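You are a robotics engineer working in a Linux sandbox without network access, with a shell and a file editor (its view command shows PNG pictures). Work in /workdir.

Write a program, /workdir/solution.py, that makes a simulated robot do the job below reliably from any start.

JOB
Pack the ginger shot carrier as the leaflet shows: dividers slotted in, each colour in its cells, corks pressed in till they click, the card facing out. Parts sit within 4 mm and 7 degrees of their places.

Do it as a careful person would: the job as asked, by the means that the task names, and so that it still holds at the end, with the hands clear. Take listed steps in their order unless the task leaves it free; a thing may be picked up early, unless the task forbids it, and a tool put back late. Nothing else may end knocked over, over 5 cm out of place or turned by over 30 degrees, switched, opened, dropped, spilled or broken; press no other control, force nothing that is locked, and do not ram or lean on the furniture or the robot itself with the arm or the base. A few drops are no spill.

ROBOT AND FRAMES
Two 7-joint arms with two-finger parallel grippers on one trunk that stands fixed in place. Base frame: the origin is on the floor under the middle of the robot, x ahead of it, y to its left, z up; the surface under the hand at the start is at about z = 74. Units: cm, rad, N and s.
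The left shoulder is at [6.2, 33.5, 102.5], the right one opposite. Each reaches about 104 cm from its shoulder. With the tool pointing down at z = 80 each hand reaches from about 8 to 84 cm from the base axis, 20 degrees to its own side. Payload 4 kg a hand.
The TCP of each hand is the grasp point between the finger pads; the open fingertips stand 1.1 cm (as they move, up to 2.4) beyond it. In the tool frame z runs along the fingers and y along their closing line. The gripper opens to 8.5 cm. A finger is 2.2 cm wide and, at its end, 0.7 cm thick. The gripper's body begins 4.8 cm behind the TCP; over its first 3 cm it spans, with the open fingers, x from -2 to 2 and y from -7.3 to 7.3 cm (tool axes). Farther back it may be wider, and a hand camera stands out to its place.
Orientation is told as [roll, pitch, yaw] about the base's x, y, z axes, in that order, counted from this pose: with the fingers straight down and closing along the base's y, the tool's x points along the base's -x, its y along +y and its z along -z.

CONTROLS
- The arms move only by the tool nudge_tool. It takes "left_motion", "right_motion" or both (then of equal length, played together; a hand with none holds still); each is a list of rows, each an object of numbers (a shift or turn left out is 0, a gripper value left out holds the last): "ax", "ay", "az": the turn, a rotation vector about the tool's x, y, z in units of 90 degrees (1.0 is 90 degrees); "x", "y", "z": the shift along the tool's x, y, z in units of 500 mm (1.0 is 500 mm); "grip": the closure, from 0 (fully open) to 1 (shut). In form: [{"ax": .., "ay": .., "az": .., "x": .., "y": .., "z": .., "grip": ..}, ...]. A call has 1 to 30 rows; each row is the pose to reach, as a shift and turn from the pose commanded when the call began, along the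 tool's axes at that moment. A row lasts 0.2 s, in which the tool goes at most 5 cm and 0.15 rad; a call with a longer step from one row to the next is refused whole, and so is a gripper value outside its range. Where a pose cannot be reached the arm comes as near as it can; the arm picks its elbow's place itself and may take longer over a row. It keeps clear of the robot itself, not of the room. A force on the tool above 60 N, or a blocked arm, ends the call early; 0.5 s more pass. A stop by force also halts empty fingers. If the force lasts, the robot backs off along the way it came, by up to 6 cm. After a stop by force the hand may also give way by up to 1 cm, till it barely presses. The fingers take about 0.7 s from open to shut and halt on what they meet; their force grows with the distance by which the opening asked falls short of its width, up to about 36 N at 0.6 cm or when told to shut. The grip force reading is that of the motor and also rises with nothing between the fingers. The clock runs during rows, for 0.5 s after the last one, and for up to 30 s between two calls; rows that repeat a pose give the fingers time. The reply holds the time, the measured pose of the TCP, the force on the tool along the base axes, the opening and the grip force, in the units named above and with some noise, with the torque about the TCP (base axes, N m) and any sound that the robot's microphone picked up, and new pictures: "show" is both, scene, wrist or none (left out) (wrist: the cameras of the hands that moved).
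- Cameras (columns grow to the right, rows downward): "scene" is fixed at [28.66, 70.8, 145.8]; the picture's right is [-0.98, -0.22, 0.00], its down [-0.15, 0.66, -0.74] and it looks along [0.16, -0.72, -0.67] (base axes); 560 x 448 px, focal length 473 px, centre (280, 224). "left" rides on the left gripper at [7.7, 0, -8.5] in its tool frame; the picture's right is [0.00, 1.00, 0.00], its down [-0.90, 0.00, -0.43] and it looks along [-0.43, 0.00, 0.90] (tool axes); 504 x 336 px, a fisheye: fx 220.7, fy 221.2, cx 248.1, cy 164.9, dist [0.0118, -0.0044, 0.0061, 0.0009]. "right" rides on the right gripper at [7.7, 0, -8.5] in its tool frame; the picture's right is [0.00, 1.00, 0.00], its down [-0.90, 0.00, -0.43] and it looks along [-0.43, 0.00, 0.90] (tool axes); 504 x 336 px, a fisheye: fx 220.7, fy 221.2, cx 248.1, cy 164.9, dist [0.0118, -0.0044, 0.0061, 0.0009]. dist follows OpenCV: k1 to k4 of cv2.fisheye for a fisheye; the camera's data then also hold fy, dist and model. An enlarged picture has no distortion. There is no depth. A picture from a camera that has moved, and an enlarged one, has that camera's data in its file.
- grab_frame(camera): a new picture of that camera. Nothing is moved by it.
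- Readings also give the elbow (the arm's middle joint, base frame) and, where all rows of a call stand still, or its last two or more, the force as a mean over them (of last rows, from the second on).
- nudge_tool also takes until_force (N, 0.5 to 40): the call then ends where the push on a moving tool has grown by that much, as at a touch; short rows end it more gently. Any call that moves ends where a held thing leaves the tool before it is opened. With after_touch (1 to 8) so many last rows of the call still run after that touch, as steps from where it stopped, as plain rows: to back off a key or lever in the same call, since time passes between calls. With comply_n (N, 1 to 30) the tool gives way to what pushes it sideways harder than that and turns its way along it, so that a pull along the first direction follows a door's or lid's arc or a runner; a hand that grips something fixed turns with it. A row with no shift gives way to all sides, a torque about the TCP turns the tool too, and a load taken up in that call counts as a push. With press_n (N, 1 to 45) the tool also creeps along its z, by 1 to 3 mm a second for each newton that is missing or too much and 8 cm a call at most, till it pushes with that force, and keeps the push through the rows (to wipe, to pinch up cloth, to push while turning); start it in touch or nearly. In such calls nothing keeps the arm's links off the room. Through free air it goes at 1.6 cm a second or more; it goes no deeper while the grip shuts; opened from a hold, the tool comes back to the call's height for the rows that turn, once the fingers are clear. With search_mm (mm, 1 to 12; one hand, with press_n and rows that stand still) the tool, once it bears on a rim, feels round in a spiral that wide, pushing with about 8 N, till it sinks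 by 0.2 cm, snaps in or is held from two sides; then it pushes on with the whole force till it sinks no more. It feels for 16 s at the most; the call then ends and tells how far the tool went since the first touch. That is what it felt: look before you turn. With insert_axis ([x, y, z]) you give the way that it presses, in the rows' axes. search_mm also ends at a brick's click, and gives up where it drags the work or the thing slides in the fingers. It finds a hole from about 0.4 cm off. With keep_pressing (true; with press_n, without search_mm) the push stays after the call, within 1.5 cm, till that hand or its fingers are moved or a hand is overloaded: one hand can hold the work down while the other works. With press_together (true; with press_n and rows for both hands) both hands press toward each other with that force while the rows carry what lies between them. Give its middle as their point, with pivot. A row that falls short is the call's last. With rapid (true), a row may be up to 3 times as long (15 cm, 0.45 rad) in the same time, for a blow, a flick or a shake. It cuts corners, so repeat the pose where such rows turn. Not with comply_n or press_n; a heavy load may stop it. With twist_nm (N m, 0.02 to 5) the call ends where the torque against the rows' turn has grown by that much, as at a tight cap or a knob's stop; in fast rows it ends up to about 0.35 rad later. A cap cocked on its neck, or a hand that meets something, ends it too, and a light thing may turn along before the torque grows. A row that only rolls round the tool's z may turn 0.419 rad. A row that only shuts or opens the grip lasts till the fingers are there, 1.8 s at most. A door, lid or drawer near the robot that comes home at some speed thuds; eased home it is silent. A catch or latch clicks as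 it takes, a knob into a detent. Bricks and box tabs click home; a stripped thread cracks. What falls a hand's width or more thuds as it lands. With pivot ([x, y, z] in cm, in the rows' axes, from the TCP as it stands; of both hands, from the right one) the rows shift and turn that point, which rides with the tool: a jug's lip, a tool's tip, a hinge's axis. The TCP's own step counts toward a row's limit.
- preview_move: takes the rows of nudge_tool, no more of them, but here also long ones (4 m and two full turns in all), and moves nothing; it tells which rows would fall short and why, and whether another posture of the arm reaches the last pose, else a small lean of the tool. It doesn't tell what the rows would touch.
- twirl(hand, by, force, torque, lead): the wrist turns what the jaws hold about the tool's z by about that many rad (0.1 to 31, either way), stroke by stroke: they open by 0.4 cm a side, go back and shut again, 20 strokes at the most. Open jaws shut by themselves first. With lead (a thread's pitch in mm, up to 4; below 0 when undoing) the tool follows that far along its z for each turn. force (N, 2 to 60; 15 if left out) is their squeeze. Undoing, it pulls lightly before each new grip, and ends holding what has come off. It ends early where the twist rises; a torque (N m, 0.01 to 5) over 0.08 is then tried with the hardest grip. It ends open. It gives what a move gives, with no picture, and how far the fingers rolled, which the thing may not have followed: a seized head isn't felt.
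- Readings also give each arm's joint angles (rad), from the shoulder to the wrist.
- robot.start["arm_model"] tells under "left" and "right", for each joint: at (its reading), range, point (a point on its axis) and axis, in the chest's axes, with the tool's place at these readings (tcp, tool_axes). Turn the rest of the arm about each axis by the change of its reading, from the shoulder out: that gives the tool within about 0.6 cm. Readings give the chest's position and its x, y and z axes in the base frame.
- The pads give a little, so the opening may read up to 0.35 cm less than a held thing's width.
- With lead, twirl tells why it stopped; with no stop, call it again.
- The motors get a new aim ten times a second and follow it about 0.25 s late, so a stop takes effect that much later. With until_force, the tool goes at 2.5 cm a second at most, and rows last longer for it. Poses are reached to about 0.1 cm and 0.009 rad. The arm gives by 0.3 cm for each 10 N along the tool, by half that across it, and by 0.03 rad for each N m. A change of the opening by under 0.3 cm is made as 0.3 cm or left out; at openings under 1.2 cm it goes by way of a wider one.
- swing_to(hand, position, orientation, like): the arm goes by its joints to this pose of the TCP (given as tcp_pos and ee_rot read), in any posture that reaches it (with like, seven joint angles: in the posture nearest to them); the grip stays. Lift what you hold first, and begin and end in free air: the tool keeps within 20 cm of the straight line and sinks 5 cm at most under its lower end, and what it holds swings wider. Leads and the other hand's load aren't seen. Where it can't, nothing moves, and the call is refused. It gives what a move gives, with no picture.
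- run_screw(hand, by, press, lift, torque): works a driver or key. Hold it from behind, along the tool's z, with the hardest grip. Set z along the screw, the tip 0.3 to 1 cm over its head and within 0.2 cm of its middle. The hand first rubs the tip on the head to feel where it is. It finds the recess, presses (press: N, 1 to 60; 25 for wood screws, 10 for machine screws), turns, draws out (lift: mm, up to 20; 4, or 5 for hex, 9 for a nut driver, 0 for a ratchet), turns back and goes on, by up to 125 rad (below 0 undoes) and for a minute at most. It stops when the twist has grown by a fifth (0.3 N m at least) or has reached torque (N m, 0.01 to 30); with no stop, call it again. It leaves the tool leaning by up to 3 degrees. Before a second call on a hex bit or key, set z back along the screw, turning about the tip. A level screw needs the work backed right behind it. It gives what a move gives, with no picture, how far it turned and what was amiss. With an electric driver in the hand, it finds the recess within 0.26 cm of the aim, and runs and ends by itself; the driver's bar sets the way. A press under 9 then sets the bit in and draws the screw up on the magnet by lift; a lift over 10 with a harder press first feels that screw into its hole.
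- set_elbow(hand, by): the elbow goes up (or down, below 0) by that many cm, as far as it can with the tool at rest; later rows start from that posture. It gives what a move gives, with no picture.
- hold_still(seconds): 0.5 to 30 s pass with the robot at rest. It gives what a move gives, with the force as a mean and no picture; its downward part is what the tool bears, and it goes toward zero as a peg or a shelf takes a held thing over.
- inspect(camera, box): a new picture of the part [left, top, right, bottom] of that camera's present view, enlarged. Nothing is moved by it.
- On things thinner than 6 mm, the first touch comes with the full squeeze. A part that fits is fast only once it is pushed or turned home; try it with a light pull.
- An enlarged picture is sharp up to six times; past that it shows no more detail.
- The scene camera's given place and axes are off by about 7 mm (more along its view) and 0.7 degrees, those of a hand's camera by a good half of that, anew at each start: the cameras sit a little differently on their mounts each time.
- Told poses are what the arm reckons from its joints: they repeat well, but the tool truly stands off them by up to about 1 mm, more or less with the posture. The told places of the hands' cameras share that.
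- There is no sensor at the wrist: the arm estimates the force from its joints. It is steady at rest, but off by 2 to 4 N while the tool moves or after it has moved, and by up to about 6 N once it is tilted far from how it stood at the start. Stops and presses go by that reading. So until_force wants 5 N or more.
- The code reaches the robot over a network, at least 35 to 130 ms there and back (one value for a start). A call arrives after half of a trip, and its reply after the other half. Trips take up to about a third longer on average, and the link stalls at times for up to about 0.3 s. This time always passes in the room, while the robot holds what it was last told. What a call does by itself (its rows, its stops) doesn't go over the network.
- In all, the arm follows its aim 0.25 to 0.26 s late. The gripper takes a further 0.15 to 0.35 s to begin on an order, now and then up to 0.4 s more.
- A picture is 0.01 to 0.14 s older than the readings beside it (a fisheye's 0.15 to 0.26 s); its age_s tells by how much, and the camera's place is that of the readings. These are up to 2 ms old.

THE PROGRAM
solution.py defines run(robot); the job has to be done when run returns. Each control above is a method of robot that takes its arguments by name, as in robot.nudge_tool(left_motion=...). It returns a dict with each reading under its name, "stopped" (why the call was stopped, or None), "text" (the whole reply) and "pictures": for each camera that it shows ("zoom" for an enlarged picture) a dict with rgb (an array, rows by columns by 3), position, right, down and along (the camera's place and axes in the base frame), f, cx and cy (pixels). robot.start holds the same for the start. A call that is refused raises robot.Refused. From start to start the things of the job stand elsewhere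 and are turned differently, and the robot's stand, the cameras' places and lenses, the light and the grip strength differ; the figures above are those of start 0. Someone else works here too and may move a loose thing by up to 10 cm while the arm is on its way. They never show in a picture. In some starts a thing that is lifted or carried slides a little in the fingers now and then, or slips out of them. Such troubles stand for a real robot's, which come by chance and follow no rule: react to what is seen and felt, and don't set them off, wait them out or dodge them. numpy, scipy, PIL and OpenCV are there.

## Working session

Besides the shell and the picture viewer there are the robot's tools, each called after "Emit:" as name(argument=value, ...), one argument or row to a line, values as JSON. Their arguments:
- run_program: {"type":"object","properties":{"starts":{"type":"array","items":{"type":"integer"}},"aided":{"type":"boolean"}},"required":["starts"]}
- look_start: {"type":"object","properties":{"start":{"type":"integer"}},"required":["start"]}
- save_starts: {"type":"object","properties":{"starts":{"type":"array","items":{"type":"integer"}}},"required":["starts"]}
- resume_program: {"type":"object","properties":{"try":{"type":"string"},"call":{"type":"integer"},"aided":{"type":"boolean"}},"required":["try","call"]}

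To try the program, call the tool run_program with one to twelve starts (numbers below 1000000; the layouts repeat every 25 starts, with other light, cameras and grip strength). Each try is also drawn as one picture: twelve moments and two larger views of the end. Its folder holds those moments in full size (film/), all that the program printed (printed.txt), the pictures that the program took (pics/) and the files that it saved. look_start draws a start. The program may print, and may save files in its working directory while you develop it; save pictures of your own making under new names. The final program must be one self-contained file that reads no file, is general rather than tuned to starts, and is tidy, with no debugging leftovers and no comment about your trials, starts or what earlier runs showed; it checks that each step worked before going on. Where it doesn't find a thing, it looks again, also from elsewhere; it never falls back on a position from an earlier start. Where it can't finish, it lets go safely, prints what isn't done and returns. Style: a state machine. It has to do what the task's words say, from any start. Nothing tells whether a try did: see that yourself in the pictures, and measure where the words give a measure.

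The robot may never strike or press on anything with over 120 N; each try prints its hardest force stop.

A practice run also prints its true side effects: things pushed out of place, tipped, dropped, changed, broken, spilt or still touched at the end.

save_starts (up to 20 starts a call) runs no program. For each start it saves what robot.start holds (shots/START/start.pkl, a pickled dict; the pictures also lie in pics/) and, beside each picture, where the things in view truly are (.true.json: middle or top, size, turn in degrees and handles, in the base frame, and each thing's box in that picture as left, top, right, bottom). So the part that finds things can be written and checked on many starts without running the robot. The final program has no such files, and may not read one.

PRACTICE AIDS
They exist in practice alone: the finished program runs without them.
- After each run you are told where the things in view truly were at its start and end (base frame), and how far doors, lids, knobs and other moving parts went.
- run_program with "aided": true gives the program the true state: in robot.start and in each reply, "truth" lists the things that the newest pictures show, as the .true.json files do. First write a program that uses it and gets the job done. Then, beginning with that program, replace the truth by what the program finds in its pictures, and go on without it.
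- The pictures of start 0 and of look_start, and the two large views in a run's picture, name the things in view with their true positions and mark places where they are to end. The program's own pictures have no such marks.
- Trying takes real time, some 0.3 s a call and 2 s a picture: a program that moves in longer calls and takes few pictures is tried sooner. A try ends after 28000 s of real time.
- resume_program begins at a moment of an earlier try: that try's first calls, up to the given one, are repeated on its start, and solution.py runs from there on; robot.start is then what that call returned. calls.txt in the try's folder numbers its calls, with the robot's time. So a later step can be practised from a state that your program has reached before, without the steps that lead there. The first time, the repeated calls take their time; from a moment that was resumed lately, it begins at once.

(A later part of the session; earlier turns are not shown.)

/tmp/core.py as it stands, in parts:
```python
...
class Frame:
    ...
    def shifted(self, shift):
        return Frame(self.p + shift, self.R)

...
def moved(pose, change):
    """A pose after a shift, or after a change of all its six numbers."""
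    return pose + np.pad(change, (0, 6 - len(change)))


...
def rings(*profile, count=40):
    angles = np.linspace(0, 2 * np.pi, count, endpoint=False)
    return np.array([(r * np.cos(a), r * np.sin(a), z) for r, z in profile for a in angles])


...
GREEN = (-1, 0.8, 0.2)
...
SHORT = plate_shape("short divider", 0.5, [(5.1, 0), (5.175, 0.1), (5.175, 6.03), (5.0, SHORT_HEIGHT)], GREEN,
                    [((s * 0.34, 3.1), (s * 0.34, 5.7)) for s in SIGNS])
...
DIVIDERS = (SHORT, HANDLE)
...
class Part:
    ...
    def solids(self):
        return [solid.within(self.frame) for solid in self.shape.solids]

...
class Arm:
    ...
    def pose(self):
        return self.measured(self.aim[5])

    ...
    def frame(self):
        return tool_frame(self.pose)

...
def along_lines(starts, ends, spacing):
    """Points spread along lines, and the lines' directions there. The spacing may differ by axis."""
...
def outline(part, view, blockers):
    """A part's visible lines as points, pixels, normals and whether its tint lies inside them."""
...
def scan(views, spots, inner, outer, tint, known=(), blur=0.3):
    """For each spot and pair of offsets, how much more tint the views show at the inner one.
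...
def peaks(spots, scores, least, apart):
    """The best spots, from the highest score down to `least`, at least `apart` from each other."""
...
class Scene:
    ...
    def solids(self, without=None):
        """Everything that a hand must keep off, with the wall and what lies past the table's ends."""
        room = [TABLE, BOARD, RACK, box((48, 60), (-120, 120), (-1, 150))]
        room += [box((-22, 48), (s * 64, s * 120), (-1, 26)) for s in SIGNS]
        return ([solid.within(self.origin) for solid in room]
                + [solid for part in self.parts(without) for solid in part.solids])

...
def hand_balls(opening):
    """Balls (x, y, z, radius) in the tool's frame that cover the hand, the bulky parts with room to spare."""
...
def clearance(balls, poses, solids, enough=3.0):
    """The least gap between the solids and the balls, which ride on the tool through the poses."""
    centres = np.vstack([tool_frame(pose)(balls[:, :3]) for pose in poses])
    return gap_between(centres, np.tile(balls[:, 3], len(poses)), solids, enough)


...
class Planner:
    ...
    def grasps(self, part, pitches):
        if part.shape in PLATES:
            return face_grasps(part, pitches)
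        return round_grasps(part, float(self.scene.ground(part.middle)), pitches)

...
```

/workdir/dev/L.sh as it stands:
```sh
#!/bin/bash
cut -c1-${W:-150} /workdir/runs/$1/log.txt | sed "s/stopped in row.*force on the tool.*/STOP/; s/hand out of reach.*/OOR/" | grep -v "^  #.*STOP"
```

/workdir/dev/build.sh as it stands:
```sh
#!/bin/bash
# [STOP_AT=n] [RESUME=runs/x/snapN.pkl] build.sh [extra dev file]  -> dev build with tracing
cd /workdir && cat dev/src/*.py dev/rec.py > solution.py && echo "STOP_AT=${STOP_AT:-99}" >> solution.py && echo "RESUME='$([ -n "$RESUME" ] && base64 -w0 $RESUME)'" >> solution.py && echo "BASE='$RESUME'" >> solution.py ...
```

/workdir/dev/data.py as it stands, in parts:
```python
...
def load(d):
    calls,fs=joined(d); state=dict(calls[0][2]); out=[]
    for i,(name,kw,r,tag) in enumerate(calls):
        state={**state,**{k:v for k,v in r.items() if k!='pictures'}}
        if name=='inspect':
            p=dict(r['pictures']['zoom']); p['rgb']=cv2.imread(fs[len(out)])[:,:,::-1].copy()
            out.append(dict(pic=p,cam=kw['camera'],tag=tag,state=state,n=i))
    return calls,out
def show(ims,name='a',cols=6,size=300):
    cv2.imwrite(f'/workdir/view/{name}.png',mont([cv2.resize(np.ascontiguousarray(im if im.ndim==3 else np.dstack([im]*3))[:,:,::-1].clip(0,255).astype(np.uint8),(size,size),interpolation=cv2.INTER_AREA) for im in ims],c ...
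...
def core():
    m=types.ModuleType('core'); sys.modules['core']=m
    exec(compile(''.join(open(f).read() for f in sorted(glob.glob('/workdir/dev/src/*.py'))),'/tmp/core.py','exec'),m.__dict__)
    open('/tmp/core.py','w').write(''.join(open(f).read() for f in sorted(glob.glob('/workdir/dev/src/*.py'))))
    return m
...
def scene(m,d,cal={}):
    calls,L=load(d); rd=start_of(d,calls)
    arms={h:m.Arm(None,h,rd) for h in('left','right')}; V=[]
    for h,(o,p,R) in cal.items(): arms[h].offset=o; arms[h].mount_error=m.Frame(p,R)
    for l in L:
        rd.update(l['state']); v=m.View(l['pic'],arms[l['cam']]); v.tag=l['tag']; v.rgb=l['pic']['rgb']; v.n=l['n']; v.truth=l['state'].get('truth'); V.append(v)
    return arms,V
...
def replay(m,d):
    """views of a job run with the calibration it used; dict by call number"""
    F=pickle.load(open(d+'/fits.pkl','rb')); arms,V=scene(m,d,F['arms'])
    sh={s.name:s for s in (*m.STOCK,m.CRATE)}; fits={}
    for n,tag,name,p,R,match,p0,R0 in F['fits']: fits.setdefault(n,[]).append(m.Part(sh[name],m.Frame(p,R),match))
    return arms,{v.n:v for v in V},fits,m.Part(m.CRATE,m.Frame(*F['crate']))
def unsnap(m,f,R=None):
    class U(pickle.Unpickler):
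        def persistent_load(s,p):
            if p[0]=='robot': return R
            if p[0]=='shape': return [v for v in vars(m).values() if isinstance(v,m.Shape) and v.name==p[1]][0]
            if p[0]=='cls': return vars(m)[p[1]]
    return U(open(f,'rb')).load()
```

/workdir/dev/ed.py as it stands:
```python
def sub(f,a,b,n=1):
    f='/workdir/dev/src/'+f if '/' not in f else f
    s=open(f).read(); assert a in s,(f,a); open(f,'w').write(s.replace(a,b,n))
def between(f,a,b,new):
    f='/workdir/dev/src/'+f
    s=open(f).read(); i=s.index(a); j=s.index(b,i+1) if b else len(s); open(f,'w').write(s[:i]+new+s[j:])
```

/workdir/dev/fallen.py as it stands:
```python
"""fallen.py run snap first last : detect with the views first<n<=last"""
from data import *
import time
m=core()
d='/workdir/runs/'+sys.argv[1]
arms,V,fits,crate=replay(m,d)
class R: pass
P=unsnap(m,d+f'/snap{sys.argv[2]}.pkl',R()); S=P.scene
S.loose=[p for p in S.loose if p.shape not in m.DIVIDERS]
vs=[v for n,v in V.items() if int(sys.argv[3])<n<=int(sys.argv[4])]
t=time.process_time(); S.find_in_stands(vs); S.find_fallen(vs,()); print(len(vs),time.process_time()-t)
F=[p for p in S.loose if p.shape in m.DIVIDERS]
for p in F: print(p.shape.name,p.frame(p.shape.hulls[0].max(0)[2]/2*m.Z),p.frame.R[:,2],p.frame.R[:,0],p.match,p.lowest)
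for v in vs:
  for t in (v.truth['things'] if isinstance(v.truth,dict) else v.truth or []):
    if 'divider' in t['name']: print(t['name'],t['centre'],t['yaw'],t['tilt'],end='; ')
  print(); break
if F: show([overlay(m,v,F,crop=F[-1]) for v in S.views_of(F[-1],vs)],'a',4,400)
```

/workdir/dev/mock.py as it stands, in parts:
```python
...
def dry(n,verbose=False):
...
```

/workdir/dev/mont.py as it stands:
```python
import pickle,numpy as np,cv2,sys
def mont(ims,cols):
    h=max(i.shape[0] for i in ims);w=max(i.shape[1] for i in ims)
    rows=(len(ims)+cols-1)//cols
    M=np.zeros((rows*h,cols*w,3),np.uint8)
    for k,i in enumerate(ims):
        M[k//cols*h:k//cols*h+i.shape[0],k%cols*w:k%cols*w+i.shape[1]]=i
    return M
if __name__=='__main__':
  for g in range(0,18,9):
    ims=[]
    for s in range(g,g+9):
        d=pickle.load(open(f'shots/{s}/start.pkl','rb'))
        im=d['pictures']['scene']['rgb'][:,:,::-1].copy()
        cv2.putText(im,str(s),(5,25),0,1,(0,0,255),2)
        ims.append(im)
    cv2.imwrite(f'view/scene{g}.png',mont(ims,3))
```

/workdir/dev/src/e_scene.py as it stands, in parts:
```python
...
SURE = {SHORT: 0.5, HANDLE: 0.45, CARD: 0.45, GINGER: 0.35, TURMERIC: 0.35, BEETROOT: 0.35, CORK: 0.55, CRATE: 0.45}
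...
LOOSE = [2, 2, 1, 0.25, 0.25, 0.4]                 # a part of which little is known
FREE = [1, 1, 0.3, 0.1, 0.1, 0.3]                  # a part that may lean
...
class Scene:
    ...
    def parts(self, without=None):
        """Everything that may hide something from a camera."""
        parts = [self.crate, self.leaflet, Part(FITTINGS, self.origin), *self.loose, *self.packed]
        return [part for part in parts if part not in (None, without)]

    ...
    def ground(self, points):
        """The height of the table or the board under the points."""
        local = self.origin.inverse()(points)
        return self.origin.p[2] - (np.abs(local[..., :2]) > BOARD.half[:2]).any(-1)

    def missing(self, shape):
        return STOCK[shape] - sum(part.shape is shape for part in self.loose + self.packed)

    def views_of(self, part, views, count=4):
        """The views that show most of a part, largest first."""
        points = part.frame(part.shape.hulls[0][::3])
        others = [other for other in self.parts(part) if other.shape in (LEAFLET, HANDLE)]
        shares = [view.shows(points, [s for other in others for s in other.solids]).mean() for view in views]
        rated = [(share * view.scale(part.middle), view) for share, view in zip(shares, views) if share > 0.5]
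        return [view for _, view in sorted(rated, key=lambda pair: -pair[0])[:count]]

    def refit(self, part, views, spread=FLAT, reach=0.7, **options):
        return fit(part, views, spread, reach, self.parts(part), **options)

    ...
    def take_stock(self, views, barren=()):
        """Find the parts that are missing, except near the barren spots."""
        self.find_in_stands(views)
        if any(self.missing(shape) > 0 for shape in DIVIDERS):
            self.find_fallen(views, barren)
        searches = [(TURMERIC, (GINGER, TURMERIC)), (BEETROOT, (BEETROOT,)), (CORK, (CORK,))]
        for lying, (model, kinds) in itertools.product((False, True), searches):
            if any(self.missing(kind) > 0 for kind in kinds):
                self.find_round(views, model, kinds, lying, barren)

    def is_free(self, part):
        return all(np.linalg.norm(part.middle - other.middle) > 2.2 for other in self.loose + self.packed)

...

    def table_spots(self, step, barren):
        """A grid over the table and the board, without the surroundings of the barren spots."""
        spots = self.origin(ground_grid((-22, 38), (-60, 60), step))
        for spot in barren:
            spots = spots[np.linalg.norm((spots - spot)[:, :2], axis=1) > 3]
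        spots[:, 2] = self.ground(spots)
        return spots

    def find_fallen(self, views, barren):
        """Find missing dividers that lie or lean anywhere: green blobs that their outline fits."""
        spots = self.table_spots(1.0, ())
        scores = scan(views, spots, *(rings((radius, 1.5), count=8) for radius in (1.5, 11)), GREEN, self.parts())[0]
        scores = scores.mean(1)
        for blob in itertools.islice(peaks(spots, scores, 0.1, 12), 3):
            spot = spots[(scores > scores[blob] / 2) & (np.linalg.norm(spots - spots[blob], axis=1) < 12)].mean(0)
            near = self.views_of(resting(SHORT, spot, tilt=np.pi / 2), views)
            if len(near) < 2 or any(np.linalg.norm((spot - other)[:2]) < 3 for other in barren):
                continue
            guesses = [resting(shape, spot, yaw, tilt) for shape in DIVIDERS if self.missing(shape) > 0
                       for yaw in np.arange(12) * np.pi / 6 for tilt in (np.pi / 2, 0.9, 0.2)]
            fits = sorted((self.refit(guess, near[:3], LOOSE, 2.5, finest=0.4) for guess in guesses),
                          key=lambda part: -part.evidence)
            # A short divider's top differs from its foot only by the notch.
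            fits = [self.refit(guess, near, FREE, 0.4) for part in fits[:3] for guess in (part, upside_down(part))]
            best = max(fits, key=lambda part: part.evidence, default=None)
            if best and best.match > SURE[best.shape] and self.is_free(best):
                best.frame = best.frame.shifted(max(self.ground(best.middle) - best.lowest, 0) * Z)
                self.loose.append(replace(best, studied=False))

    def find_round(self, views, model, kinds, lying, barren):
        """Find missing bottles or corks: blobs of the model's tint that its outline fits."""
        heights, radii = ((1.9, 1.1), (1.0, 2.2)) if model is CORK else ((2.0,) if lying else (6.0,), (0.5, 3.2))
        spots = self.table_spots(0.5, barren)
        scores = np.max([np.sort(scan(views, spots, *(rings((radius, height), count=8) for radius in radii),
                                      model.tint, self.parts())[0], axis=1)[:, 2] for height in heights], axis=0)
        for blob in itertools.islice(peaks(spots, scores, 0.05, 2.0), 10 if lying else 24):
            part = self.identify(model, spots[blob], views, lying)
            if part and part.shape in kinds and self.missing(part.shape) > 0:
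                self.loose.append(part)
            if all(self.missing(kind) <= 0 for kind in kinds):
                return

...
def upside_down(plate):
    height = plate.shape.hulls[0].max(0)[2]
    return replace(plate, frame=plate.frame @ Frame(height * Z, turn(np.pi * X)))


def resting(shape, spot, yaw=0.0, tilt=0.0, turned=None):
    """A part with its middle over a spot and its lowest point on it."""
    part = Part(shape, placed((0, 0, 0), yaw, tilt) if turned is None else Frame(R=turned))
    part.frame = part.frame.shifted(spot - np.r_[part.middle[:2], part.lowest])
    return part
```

```bash
cd /workdir/dev; cat why.py; ./P mock.py 7 | tail -8 | cut -c1-250; ./P mock.py 21 | sed -n 7,10p | cut -c1-250
```

```text
"""why.py layout : run the mock up to the first failure and count why plans fail there"""
import sys; sys.path.insert(0,'/workdir/dev')
import mock,collections,numpy as np
m=mock.m
def explain(P):
    cnt=collections.Counter(); pl=P.planner; ctx=[]
    tr=m.Chain.track
    def track(s,j,g,margin=.06):
        r=tr(s,j,g,margin)
        if r is None:
            q=tr(s,j,g,-9)
            if q is None: why='far/elbow'
            else: why='lim'+''.join(f"{i}{'-' if q[i]<s.limits[i,0]+margin else '+'}" for i in range(7) if not s.limits[i,0]+margin<q[i]<s.limits[i,1]-margin)
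            cnt[' '.join(ctx),why]+=1
        return r
    m.Chain.track=track
    def w(name):
        f=getattr(m.Planner,name)
        def g(s,*a,**k):
            ctx.append(name+(':'+a[0].side[0]+':'+a[1].shape.name[:2]+str(a[1].middle[:2].round()) if name in('packing','setting_down') else ''))
            r=f(s,*a,**k); bad=r is None or r is False or (isinstance(r,list) and not r)
            cnt[' '.join(ctx),'FAIL' if bad else 'ok']+=1; ctx.pop(); return r
        setattr(m.Planner,name,g)
    for n in ('packing','setting_down','reach','deliver','route','follow','can_turn','turning_grasps'): w(n)
    next((p for p in P.plans_for(P.place) if p),None)
    for k,v in sorted(cnt.items()): print(v,*k)
if __name__=='__main__':
    P=mock.dry(int(sys.argv[1])); print([(p.shape.name[:2],p.middle.round(1).tolist(),round(p.frame.tilt,2),round(p.frame.yaw,2)) for p in P.scene.loose if p.shape is P.place.shape],P.scene.origin.p); explain(P)
Rco [ 43.6  -30.8   77.09] [ 43.6   -30.8    78.638   0.      0.      0.   ] [50.55  6.   83.6 ] -3.141592653589793 [ 0.643  0.793 -0.438  1.058  0.314  1.351  2.11 ]
(rcop0.8) [ 72.7  -22.9   74.51] [ 71.465 -22.9    76.682   0.      0.79   -3.142] [ 50.045 -23.81   76.438] -4.18879020478639 [ 0.821  0.752  0.222  1.074 -0.155  1.331 -0.62 ]
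(rcop0.8) [ 49.    -22.     76.438] [ 48.478 -21.095  77.682   0.      0.79   -4.189] [ 49.   -22.    75.05] -4.18879020478639 [-0.085  0.927  0.166  1.438 -0.679  1.444 -0.499]
Rco [ 49.   -22.    77.14] [ 49.    -22.     78.688   0.      0.     -4.189] [45.45  6.   83.6 ] 0.0 [-0.078  0.908  0.155  1.462 -0.679  1.431 -0.509]
(rco) [ 45.29  -37.482  75.4  ] [ 45.316 -37.294  77.138   0.      0.     -4.852] [ 45.291 -27.93   76.44 ] -4.852015320544236 [ 0.475  0.736 -0.599  1.229  0.404  1.293  2.081]
(rcop-0.6) [ 45.   -30.    76.44] [ 44.892 -30.77   77.884   0.     -0.59   -4.852] [ 45.   -30.    75.05] -4.852015320544236 [ 0.508  0.534  0.6    2.005 -0.443  0.733 -1.348]
Rco [ 45.   -30.    77.14] [ 45.    -30.     78.688   0.      0.     -4.974] [50.55  0.9  83.6 ] -3.141592653589793 [ 1.079  1.11   0.836  1.606  0.084  1.217 -2.144]
7 t548 short0 swings2 Lsh Lsh Lha Lgi Lgi Rtu Rtu Lbe Rbe Rco Rco Rco (rcop0.8) (rcop0.8) Rco (rco) (rcop-0.6) Rco FAIL cork FAIL cork FAIL cork
Rtu [ 37.9   -12.1    78.388] [ 37.9   -12.1    85.007   0.      0.     -1.571] [50.45 -4.   75.6 ] 0.0 [-0.428  0.138 -0.039  1.599  0.005  1.404  1.958]
Rbe[43s] [ 58.2   -31.6    78.388] [ 58.2   -31.6    85.007   0.      0.      0.   ] [55.55 -9.1  75.6 ] -3.141592653589793 [ 0.22   0.737 -0.651  1.392  0.458  1.165  2.216]
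Lbe [50.5   21.6   78.388] [50.5   21.6   85.007  0.     0.     1.571] [50.45 -9.1  75.6 ] 0.0 [-0.383  0.138  0.013  1.6   -0.002  1.404  1.967]
Rco [ 57.2  -24.9   77.09] [ 57.2   -24.9    78.638   0.      0.     -1.571] [55.55  1.1  83.6 ] -3.141592653589793 [-0.483  0.136 -0.104  1.602  0.014  1.404  1.948]
```

```bash
cd /workdir/dev; ./P why.py 7 | tail -22 | cut -c1-200; ./P -c "
import pickle
s=pickle.load(open('/workdir/shots/7/start.pkl','rb')); print(s['arm_model']['right']['range'], s['arm_model']['left']['range'])"
```

```text
7 t548 short0 swings2 Lsh Lsh Lha Lgi Lgi Rtu Rtu Lbe Rbe Rco Rco Rco (rcop0.8) (rcop0.8) Rco (rco) (rcop-0.6) Rco FAIL cork FAIL cork FAIL cork
[('co', [69.5, -13.0, 75.4], np.float64(1.57), np.float64(-0.02))] [48.  6. 75.]
2 setting_down:l:co[ 69. -13.] FAIL
2 setting_down:l:co[ 69. -13.] turning_grasps FAIL
2 setting_down:r:co[ 69. -13.] FAIL
2 setting_down:r:co[ 69. -13.] turning_grasps FAIL
[[-3.05433, 3.05433], [-2.19911, 2.19911], [-3.05433, 3.05433], [0.03491, 2.53073], [-3.05433, 3.05433], [-2.04204, 2.04204], [-3.05433, 3.05433]] [[-3.05433, 3.05433], [-2.19911, 2.19911], [-3.05433, 3.05433], [0.03491, 2.53073], [-3.05433, 3.05433], [-2.04204, 2.04204], [-3.05433, 3.05433]]
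```

```bash
cd /workdir/dev; cat > /tmp/s.py <<'E'
import mock,numpy as np,pickle
m=mock.m
print({k:(np.round(v[0],1).tolist(),round(v[1],2)) for k,v in pickle.load(open('/workdir/dev/leaflets.pkl','rb')).items()})
P=mock.dry(7); pl=P.planner; c=[p for p in P.scene.loose if p.shape is m.CORK][0]; arm=P.arms[1]
S=pl.solids(arm,c)
for g in pl.grasps(c,[-.99,-.79,-.59,-.34,0,.34,.59,.79,.99]):
    if g.cost-abs(g.pose[4])>.01: continue
    B=m.hand_balls(g.opening); gaps=[m.clearance(B,[g.pose],[s]) for s in S]; i=np.argmin(gaps)
    way=[m.moved(g.pose,-k*g.way_in) for k in np.arange(.15,2.3,.25)]; g2=[m.clearance(B,way,[s]) for s in S]; j=np.argmin(g2)
    print(g.pose.round(2),round(gaps[i],2),S[i].frame.p.round(0),round(g2[j],2),S[j].frame.p.round(0))
E
./P /tmp/s.py
```

```text
{0: ([24.4, 1.7, -0.6], np.float64(-0.08)), 1: ([25.9, 1.0, -0.5], np.float64(-0.17)), 2: ([26.4, 0.6, -0.7], np.float64(-0.09)), 3: ([23.7, 10.5, -0.5], np.float64(0.04)), 4: ([25.5, -1.0, -0.7], np.float64(0.15)), 5: ([25.3, 1.8, -0.6], np.float64(-0.13)), 6: ([23.3, 1.1, -0.6], np.float64(0.18)), 7: ([22.6, 1.2, -0.6], np.float64(-0.15)), 8: ([25.3, 2.4, -0.6], np.float64(-0.04)), 9: ([24.9, 2.2, -0.7], np.float64(-0.06)), 10: ([23.8, 4.6, -0.6], np.float64(0.1)), 11: ([23.1, 7.1, -0.7], np.float64(-0.05)), 12: ([27.3, 5.3, -0.6], np.float64(0.07)), 13: ([21.9, 6.8, -0.6], np.float64(0.03)), 14: ([25.0, 11.3, -0.5], np.float64(-0.01)), 15: ([23.2, 0.7, -0.6], np.float64(-0.09)), 18: ([25.3, 0.8, -0.6], np.float64(0.09)), 19: ([25.9, -2.4, -0.5], np.float64(-0.19)), 20: ([24.6, 7.2, -0.7], np.float64(-0.08)), 21: ([24.1, 3.0, -0.6], np.float64(-0.14)), 22: ([24.4, 2.9, -0.6], np.float64(0.09)), 23: ([26.0, -4.4, -0.7], np.float64(0.07)), 24: ([22.6, 6.4, -0.6], np.float64(-0.13))}
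7 t548 short0 swings2 Lsh Lsh Lha Lgi Lgi Rtu Rtu Lbe Rbe Rco Rco Rco (rcop0.8) (rcop0.8) Rco (rco) (rcop-0.6) Rco FAIL cork FAIL cork FAIL cork
[ 67.85 -12.99  76.45   0.    -0.99  -0.02] -2.37 [48.  6. 74.] -1.47 [48.  6. 74.]
[ 68.07 -12.99  76.68   0.    -0.79  -0.02] -0.65 [78.  6. 87.] -0.59 [78.  6. 87.]
[ 68.33 -12.99  76.84   0.    -0.59  -0.02] -0.68 [78.  6. 87.] -0.57 [78.  6. 87.]
[ 68.72 -13.    77.04   0.    -0.34  -0.02] -0.71 [78.  6. 87.] -0.67 [78.  6. 87.]
[ 69.3  -13.01  77.14   0.     0.    -0.02] -1.5 [78.  6. 87.] -1.05 [78.  6. 87.]
[ 69.88 -13.02  77.04   0.     0.34  -0.02] -3.74 [84.  5. 81.] -3.33 [84.  5. 81.]
[ 70.27 -13.03  76.84   0.     0.59  -0.02] -5.13 [84.  5. 81.] -5.46 [78.  6. 87.]
[ 70.53 -13.03  76.68   0.     0.79  -0.02] -6.25 [84.  5. 81.] -6.25 [84.  5. 81.]
[ 70.75 -13.04  76.45   0.     0.99  -0.02] -8.67 [102.   6. 150.] -8.67 [102.   6. 150.]
[ 70.75 -13.04  76.45   0.    -0.99   3.12] -8.67 [102.   6. 150.] -8.67 [102.   6. 150.]
[ 70.53 -13.03  76.68   0.    -0.79   3.12] -6.25 [84.  5. 81.] -6.25 [84.  5. 81.]
[ 70.27 -13.03  76.84   0.    -0.59   3.12] -5.11 [84.  5. 81.] -5.46 [78.  6. 87.]
[ 69.88 -13.02  77.04   0.    -0.34   3.12] -4.68 [84.  5. 81.] -4.68 [84.  5. 81.]
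[ 69.3  -13.01  77.14   0.     0.     3.12] -3.73 [84.  5. 81.] -2.83 [84.  5. 81.]
[ 68.72 -13.    77.04   0.     0.34   3.12] -0.71 [78.  6. 87.] -0.67 [78.  6. 87.]
[ 68.33 -12.99  76.84   0.     0.59   3.12] -0.68 [78.  6. 87.] -0.57 [78.  6. 87.]
[ 68.07 -12.99  76.68   0.     0.79   3.12] -0.65 [78.  6. 87.] -0.59 [78.  6. 87.]
[ 67.85 -12.99  76.45   0.     0.99   3.12] -0.62 [78.  6. 87.] -0.65 [78.  6. 87.]
```

View /workdir/runs/004_start7/film.png

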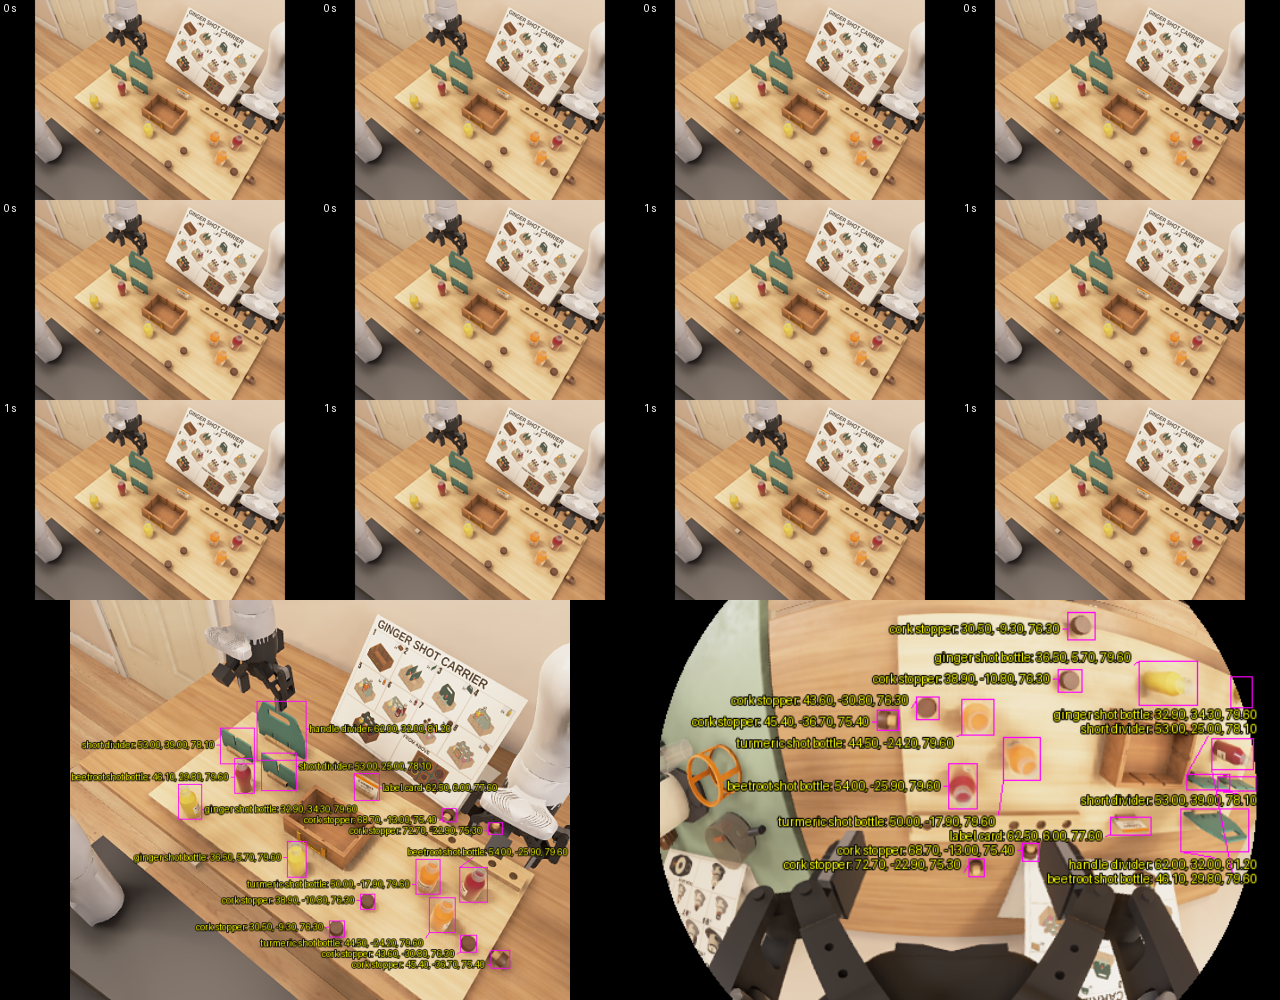

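```bash
cd /workdir; STOP_AT=3 RESUME=runs/021_start23/snap150.pkl dev/build.sh
```

```text
1935 solution.py
```

Emit:
resume_program(
  try="021_start23",
  call=150,
  aided=true,
)

```text
start 23: the program ran to its end; ended at 366 s after 150 calls; force stops 0; side effects: none; picture: runs/023_start23/film.png
truly, at the start (base frame, cm): short divider middle [53.0, 39.0, 78.1], turned -90.0 degrees; short divider middle [53.0, 25.0, 78.1], turned -90.0 degrees; handle divider middle [62.0, 32.0, 81.2], turned -90.0 degrees; ginger shot bottle middle [31.4, -30.8, 79.6], turned 162.0 degrees; ginger shot bottle middle [37.2, 29.5, 79.6], turned 21.0 degrees; turmeric shot bottle middle [38.1, -33.7, 79.6], turned -18.0 degrees; turmeric shot bottle middle [30.2, 11.9, 79.6], turned 88.0 degrees; beetroot shot bottle middle [36.6, 3.3, 79.6], turned 6.0 degrees; beetroot shot bottle middle [51.1, -33.2, 79.6], turned -42.0 degrees; label card middle [62.5, 6.0, 77.6], turned -90.0 degrees; cork stopper middle [37.9, -8.4, 76.3], turned -161.0 degrees; cork stopper middle [65.6, -26.7, 76.4], turned 134.0 degrees; cork stopper middle [47.6, -15.4, 76.3], turned -123.0 degrees; cork stopper middle [34.1, -23.6, 76.3], turned 99.0 degrees; cork stopper middle [54.3, -22.2, 76.3], turned 109.0 degrees; cork stopper middle [73.0, -34.0, 75.3], turned -91.0 degrees
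truly, at the end (base frame, cm): short divider middle [48.0, 8.6, 78.7], turned 179.0 degrees; short divider middle [47.9, 3.5, 78.7], turned 0.0 degrees; handle divider middle [59.9, 31.8, 81.6], turned -90.0 degrees; ginger shot bottle middle [31.4, -30.8, 79.6], turned 162.0 degrees; ginger shot bottle middle [37.2, 29.5, 79.6], turned 21.0 degrees; turmeric shot bottle middle [38.1, -33.7, 79.6], turned -18.0 degrees; turmeric shot bottle middle [30.2, 11.9, 79.6], turned 88.0 degrees; beetroot shot bottle middle [36.6, 3.3, 79.6], turned 6.0 degrees; beetroot shot bottle middle [51.1, -33.2, 79.6], turned -42.0 degrees; label card middle [62.5, 6.0, 77.6], turned -90.0 degrees; cork stopper middle [37.9, -8.4, 76.3], turned -161.0 degrees; cork stopper middle [65.6, -26.7, 76.4], turned 134.0 degrees; cork stopper middle [47.6, -15.4, 76.3], turned -123.0 degrees; cork stopper middle [34.1, -23.6, 76.3], turned 99.0 degrees; cork stopper middle [54.3, -22.2, 76.3], turned 109.0 degrees; cork stopper middle [73.0, -34.0, 75.3], turned -91.0 degrees
The handle divider slipped out of the fingers.
Not packed: handle divider, ginger bottle, ginger bottle, turmeric bottle, turmeric bottle, beetroot bottle, beetroot bottle, cork, cork, cork, cork, cork, cork, card
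```

```bash
cd /workdir; W=200 dev/L.sh 023_start23 | head -40; cd dev; cat > /tmp/s.py <<'E'
from data import *
m=core()
arms,V,fits,crate=replay(m,'/workdir/runs/023_start23')
vs=[v for n,v in V.items() if 150<n][:12]
print([(v.n,v.tag) for v in vs])
show([v.rgb for v in vs],'a',4,380)
E
./P /tmp/s.py
```

```text
== choose->GRASP #150 t202 cpu0.1 [2] left hand[62.02 31.91 81.06] T0.0 m0.62 grasp[62.02 30.41 87.53 -0.   -0.    1.57] o2.1 packs=True goal[47.97  5.9  75.44] T0.00 yaw1.57
   fit#152 hand[62.1  31.95 81.06] T0.0 m0.66 |err[ 0.1  -0.05 -0.14] T0 d[0.08 0.04 0.  ] rot[0.01 0.02 0.12]
   fit#154 hand[62.12 31.95 81.06] T0.0 m0.69 |err[ 0.12 -0.05 -0.14] T0 d[ 0.02 -0.   -0.  ] rot[0.01 0.01 0.23]
   grip#156 0.00 -> 0.48 f30.8
== grasp->CARRY #156 t211 cpu0.1 
  #157 t212.7 ['heard: thud']
  #158 t213.2 ['stopped in row 1 (left hand): the held thing left the tool; the commanded pose is now the measured one']
   move#158 to[ 62.11  30.45 105.76  -0.    -0.     1.57] at[62.11 30.45 99.11 -0.01  0.    1.56] q[ 0.06  0.64  0.03  1.13 -0.02  1.37  1.55] stopped in row 1 (left hand): the held thing left the too
== search->STUDY #164 t220 cpu0.1 
== study->STUDY #170 t229 cpu7.8 [59.98 31.75 81.54]
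== study->SURVEY #170 t229 cpu0.2 ca(62,6|0.58) tu(30,12|0.66) tu(38,-34|0.61) gi(37,29|0.52) gi(31,-31|0.69) be(37,3|0.57) be(51,-33|0.64) co(54,-22|0.92) co(38,-9|0.84) co(34,-24|0.82) co(48,-16|0.9
== survey->STUDY #202 t261 cpu1.2 
== study->SURVEY #202 t261 cpu0.5 ca(63,6|0.58) tu(30,12|0.62) tu(38,-34|0.62) gi(37,30|0.52) gi(31,-31|0.69) be(37,3|0.56) be(51,-33|0.63) co(54,-22|0.92) co(38,-9|0.80) co(34,-24|0.82) co(48,-16|0.9
== survey->STUDY #230 t285 cpu1.1 
== study->SURVEY #230 t285 cpu0.4 ca(62,6|0.64) tu(30,12|0.62) tu(38,-34|0.62) gi(37,29|0.62) gi(31,-31|0.69) be(37,3|0.75) be(51,-33|0.62) co(54,-22|0.90) co(38,-9|0.89) co(34,-24|0.76) co(48,-16|0.8
== survey->STUDY #261 t313 cpu1.2 
== study->STUDY #267 t330 cpu12.6 [ 65.7  -26.85  77.03]
== study->CHOOSE #267 t330 cpu3.4 ca(62,6|0.55) tu(30,12|0.62) tu(38,-34|0.68) gi(37,29|0.47) gi(31,-31|0.69) be(37,3|0.57) be(51,-33|0.64) co(54,-22|0.90) co(38,-9|0.87) co(34,-24|0.86) co(48,-16|0.8
== choose->SURVEY #268 t339 cpu0.0 
== survey->STUDY #299 t363 cpu1.1 
== study->CHOOSE #299 t363 cpu0.4 ca(62,6|0.60) tu(30,12|0.65) tu(38,-34|0.60) gi(37,29|0.52) gi(31,-31|0.68) be(37,3|0.58) be(51,-33|0.64) co(54,-22|0.92) co(38,-9|0.84) co(34,-24|0.82) co(48,-16|0.9
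== choose->FINISH #300 t366 cpu0.0 
== finish->DONE #300 t366 cpu0.0 
[(152, 'grasp'), (154, 'grasp'), (160, 'search'), (162, 'search'), (164, 'search'), (166, 'study'), (168, 'study'), (170, 'study'), (172, 'survey'), (173, 'survey'), (175, 'survey'), (176, 'survey')]
```

View /workdir/view/a.png

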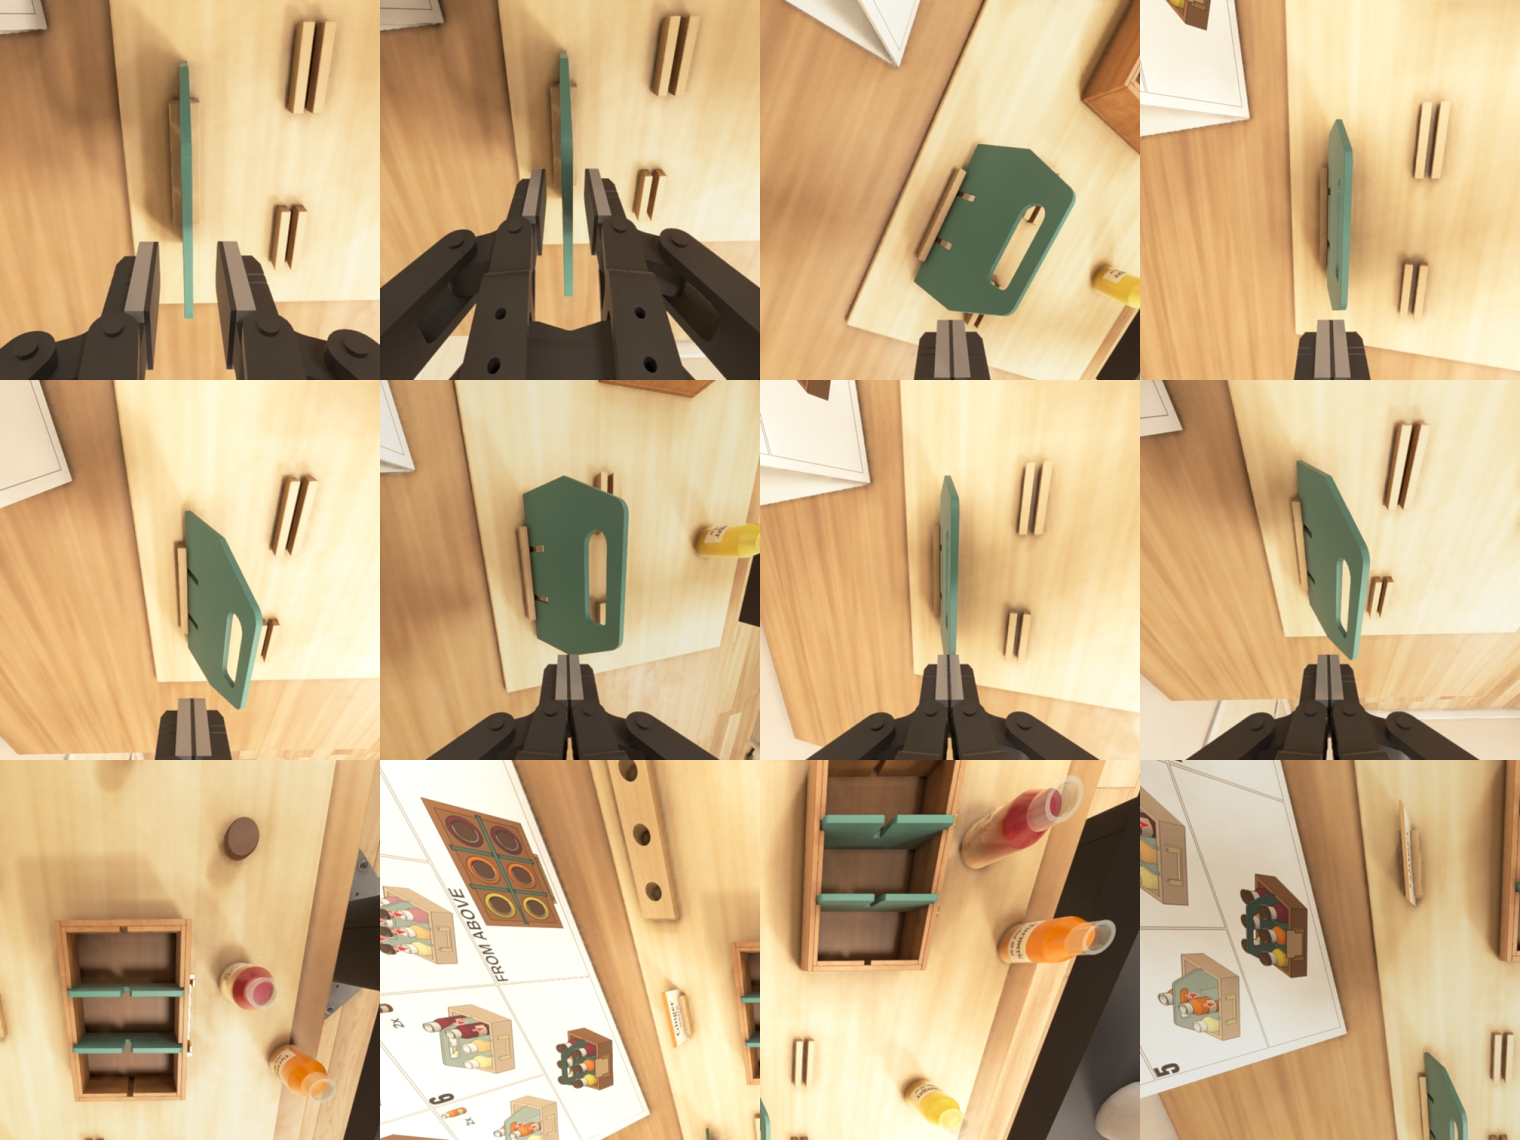

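```bash
cd /workdir/dev; python3 - <<'E'
from ed import *
between('e_scene.py','    def find_fallen','    def find_round','''    def find_fallen(self, views):
        """Find missing dividers that lie or lean anywhere: green blobs that their outline fits."""
        spots = self.table_spots(1.0)
        scores = np.max([scan(views, spots, *(rings((radius, height), count=8) for radius in (0.5, 11)),
                              GREEN, self.parts())[0].mean(1) for height in (1, 4, 7)], axis=0)
        for blob in itertools.islice(peaks(spots, scores, 0.08, 10), 3):
            near = self.views_of(resting(SHORT, spots[blob], tilt=np.pi / 2), views)
            around = spots[np.linalg.norm(spots - spots[blob], axis=1) < 9]
            guesses = [guess for shape in DIVIDERS if self.missing(shape) > 0 and len(near) > 1
                       for guess in self.divider_guesses(shape, around, near)]
            fits = [self.refit(guess, near, LOOSE, 2.0, finest=0.4) for guess in guesses]
            fits.sort(key=lambda part: -part.evidence)
            # A short divider's top differs from its foot only by the notch.
            fits = [self.refit(guess, near, FREE, 0.4) for part in fits[:3] for guess in (part, upside_down(part))]
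            best = max(fits, key=lambda part: part.evidence, default=None)
            if best and best.match > SURE[best.shape] and self.is_free(best):
                best.frame = best.frame.shifted(max(self.ground(best.middle) - best.lowest, 0) * Z)
                self.loose.append(best)

    def divider_guesses(self, shape, spots, views):
        """The divider in those poses over the spots that have the most green inside their outline."""
        poses = [resting(shape, np.zeros(3), yaw, tilt)
                 for yaw in np.arange(24) * np.pi / 12 for tilt in np.linspace(0, np.pi / 2, 5)]
        face = shape.hulls[0][shape.hulls[0][:, 0] > 0]
        middle, rim = face.mean(0), along_lines(face, np.roll(face, -1, axis=0), poses[0].radius / 2)[0]
        inner, outer = (np.vstack([pose.frame(middle + scale * (rim - middle)) for pose in poses])
                        for scale in (0.75, 1.3))
        scores = scan(views, spots, inner, outer, GREEN, self.parts())[0].reshape(len(spots), len(poses), -1).mean(2)
        return [Part(shape, poses[i].frame.shifted(spots[scores[:, i].argmax()]))
                for i in np.argsort(-scores.max(0))[:12]]

''')
sub('e_scene.py','self.find_fallen(views, barren)','self.find_fallen(views)')
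sub('e_scene.py','def table_spots(self, step, barren):','def table_spots(self, step, barren=()):')
E
sed -i 's/S.find_fallen(vs,())/S.find_fallen(vs)/' fallen.py
(for a in "158 164" "164 170" "170 202" "202 230" "230 261" "268 299"; do ./P fallen.py 023_start23 150 $a | cut -c1-150 | grep -v "^short divider \[48.0"; done) > /tmp/o1 & (for a in "158 164" "164 195" "195 223" "223 254"; do ./P fallen.py 021_start23 150 $a | cut -c1-150| grep -v "^short divider \[48.0"; done) > /tmp/o2; wait; cat /tmp/o1 /tmp/o2
```

```text
3 1.4540370829999998
handle divider [59.987 31.748 81.528] [-0.349  0.     0.937] [-0.937 -0.003 -0.349] 0.6147327357983396 75.59673394094884
3 2.2551501040000006
20 1.6050851180000003
handle divider [ 81.72  -14.137  77.978] [ 0.16   0.932 -0.326] [ 0.364 -0.363 -0.858] 0.7054917871589089 73.84095159033859
18 2.129289937
handle divider [60.    31.688 81.498] [-0.359 -0.007  0.933] [-0.933 -0.002 -0.359] 0.6762035903878129 75.55492475197435
20 3.513050561
handle divider [59.958 31.717 81.295] [-0.349  0.015  0.937] [-0.937 -0.001 -0.349] 0.6168896317976535 75.26737013821325
20 2.015419459
3 1.4859096690000002
handle divider [55.686 32.011 76.564] [-1.     0.006  0.004] [-0.004 -0.008 -1.   ] 0.6648830484726623 76.2328893542952
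20 2.1054057910000004
handle divider [55.655 31.997 76.462] [-1.     0.013  0.006] [-0.006 -0.019 -1.   ] 0.7729103582252268 76.02618333334907
18 2.162485667
handle divider [55.717 31.99  76.489] [-1.     0.007  0.001] [-0.001  0.006 -1.   ] 0.8002209434467294 76.19069690070224
20 2.3842326540000003
handle divider [55.663 31.912 76.393] [-1.     0.007  0.004] [-0.004  0.012 -1.   ] 0.6860587911278729 76.02687100582943Traceback (most recent call last):
  File "/workdir/dev/fallen.py", line 18, in <module>
    if F: show([overlay(m,v,F,crop=F[-1]) for v in S.views_of(F[-1],vs)],'a',4,400)
          ~~~~^^^^^^^^^^^^^^^^^^^^^^^^^^^^^^^^^^^^^^^^^^^^^^^^^^^^^^^^^^^^^^^^^^^^^
  File "/workdir/dev/data.py", line 20, in show
    cv2.imwrite(f'/workdir/view/{name}.png',mont([cv2.resize(np.ascontiguousarray(im if im.ndim==3 else np.dstack([im]*3))[:,:,::-1].clip(0,255).astype(np.uint8),(size,size),interpolation=cv2.INTER_AREA) for im in ims],cols))
                                            ~~~~^^^^^^^^^^^^^^^^^^^^^^^^^^^^^^^^^^^^^^^^^^^^^^^^^^^^^^^^^^^^^^^^^^^^^^^^^^^^^^^^^^^^^^^^^^^^^^^^^^^^^^^^^^^^^^^^^^^^^^^^^^^^^^^^^^^^^^^^^^^^^^^^^^^^^^^^^^^^^^^^^^^^^^^^^^^^^^^^
  File "/workdir/dev/mont.py", line 3, in mont
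    h=max(i.shape[0] for i in ims);w=max(i.shape[1] for i in ims)
ValueError: max() iterable argument is empty
```

```bash
cd /workdir/dev; cat > /tmp/s.py <<'E'
from data import *
import time,itertools
m=core()
d='/workdir/runs/023_start23'
arms,V,fits,crate=replay(m,d)
class R: pass
for a,b in ((164,170),(170,202),(268,299)):
  P=unsnap(m,d+f'/snap150.pkl',R()); S=P.scene
  S.loose=[p for p in S.loose if p.shape not in m.DIVIDERS]
  vs=[v for n,v in V.items() if a<n<=b]
  pk=m.peaks
  def peaks(sp,sc,*a):
    for i in pk(sp,sc,*a): print(' blob',sp[i],sc[i]); yield i
  m.peaks=peaks
  rf=S.refit
  def refit(p,v,sp,*a,**k):
    r=rf(p,v,sp,*a,**k)
    if sp is m.FREE: print('   ',len(v),r.middle.round(1),r.frame.R[:,2].round(2),round(r.match,2),round(r.evidence))
    return r
  S.refit=refit
  dg=S.divider_guesses
  def dgs(*a):
    G=dg(*a); print('  guess',[(g.middle.round(0).tolist(),round(float(g.frame.tilt),1),round(float(g.frame.yaw),1)) for g in G[:3]]); return G
  S.divider_guesses=dgs
  print(a,b); S.find_fallen(vs); m.peaks=pk
E
./P /tmp/s.py
```

```text
164 170
 blob [60.018 29.889 74.841] 0.17501661678155264
  guess [([55.0, 27.0, 81.0], 0.0, 1.6), ([60.0, 31.0, 81.0], 0.0, -0.0), ([56.0, 32.0, 75.0], 1.6, 3.1)]
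    3 [56.  31.7 75.6] [-0.99 -0.01 -0.11] 0.24 -25
    3 [56.1 31.9 75.6] [ 0.99 -0.    0.12] 0.17 -38
    3 [56.  30.5 74.3] [ 1.   -0.01 -0.06] 0.17 -36
    3 [55.9 30.3 74.4] [-1.    0.01  0.02] 0.14 -41
    3 [60.6 31.9 81.4] [-0.03 -0.1   0.99] 0.17 -45
    3 [60.7 31.5 81.1] [ 0.02  0.09 -1.  ] 0.16 -40
 blob [56.025 39.892 74.841] 0.12258536031558401
  guess [([56.0, 32.0, 75.0], 1.6, 3.1), ([56.0, 31.0, 75.0], 1.6, -0.0), ([57.0, 32.0, 79.0], 0.8, 0.8)]
    2 [59.6 31.4 80.3] [ 0.69 -0.05  0.72] 0.24 -24
    2 [59.7 31.3 80.2] [-0.67  0.01 -0.74] 0.21 -28
    2 [56.  31.7 75.6] [-0.99 -0.02 -0.13] 0.24 -15
    2 [56.1 31.9 75.6] [0.99 0.   0.13] 0.28 -11
    2 [60.  41.  74.6] [0.98 0.19 0.01] 0.19 -25
    2 [60.1 40.8 74.7] [-0.98 -0.18  0.05] 0.13 -35
 blob [77.014 22.878 73.841] 0.09245515118042628
170 202
 blob [ 75.988 -16.121  73.841] 0.16396657278140386
  guess [([80.0, -15.0, 76.0], 1.2, -1.6), ([77.0, -17.0, 80.0], 0.0, 1.0), ([84.0, -15.0, 74.0], 1.6, 1.6)]
    2 [ 81.5 -14.1  77.2] [-0.14 -0.94  0.31] 0.51 13
    2 [ 81.7 -14.1  77.1] [ 0.16  0.93 -0.33] 0.71 18
    2 [ 83.6 -14.3  74. ] [0.05 1.   0.  ] 0.82 16
    2 [ 83.6 -14.3  74. ] [-0.05 -1.    0.  ] 0.76 11
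    2 [ 82.1 -15.2  80. ] [ 0.03 -0.02  1.  ] 0.35 2
    2 [ 82.  -14.9  80.1] [-0.03  0.03 -1.  ] 0.21 -12
 blob [77.013 21.878 73.841] 0.15560116125270726
 blob [75.998 -1.121 73.841] 0.14421511280039945
268 299
 blob [ 83.988 -16.126  73.841] 0.16401535182570418
 blob [77.013 21.878 73.841] 0.1564259990118444
 blob [75.998 -1.121 73.841] 0.1422856270025174
  guess [([68.0, 1.0, 78.0], 0.8, 2.4), ([68.0, 1.0, 74.0], 1.6, -1.3), ([68.0, -1.0, 76.0], 1.2, -1.3)]
    3 [72.5 -4.7 78.7] [-0.04  0.03  1.  ] 0.22 -43
    3 [72.4 -4.8 79.1] [ 0.05 -0.06 -1.  ] 0.13 -64
    3 [71.3 -2.8 74. ] [0.98 0.01 0.21] 0.13 -30
    3 [71.  -2.9 73.9] [-0.98 -0.08 -0.17] 0.08 -45
    3 [70.7 -2.8 73.3] [-0.98 -0.06 -0.17] 0.16 -35
    3 [71.  -2.6 73.3] [0.99 0.07 0.08] 0.16 -31
```

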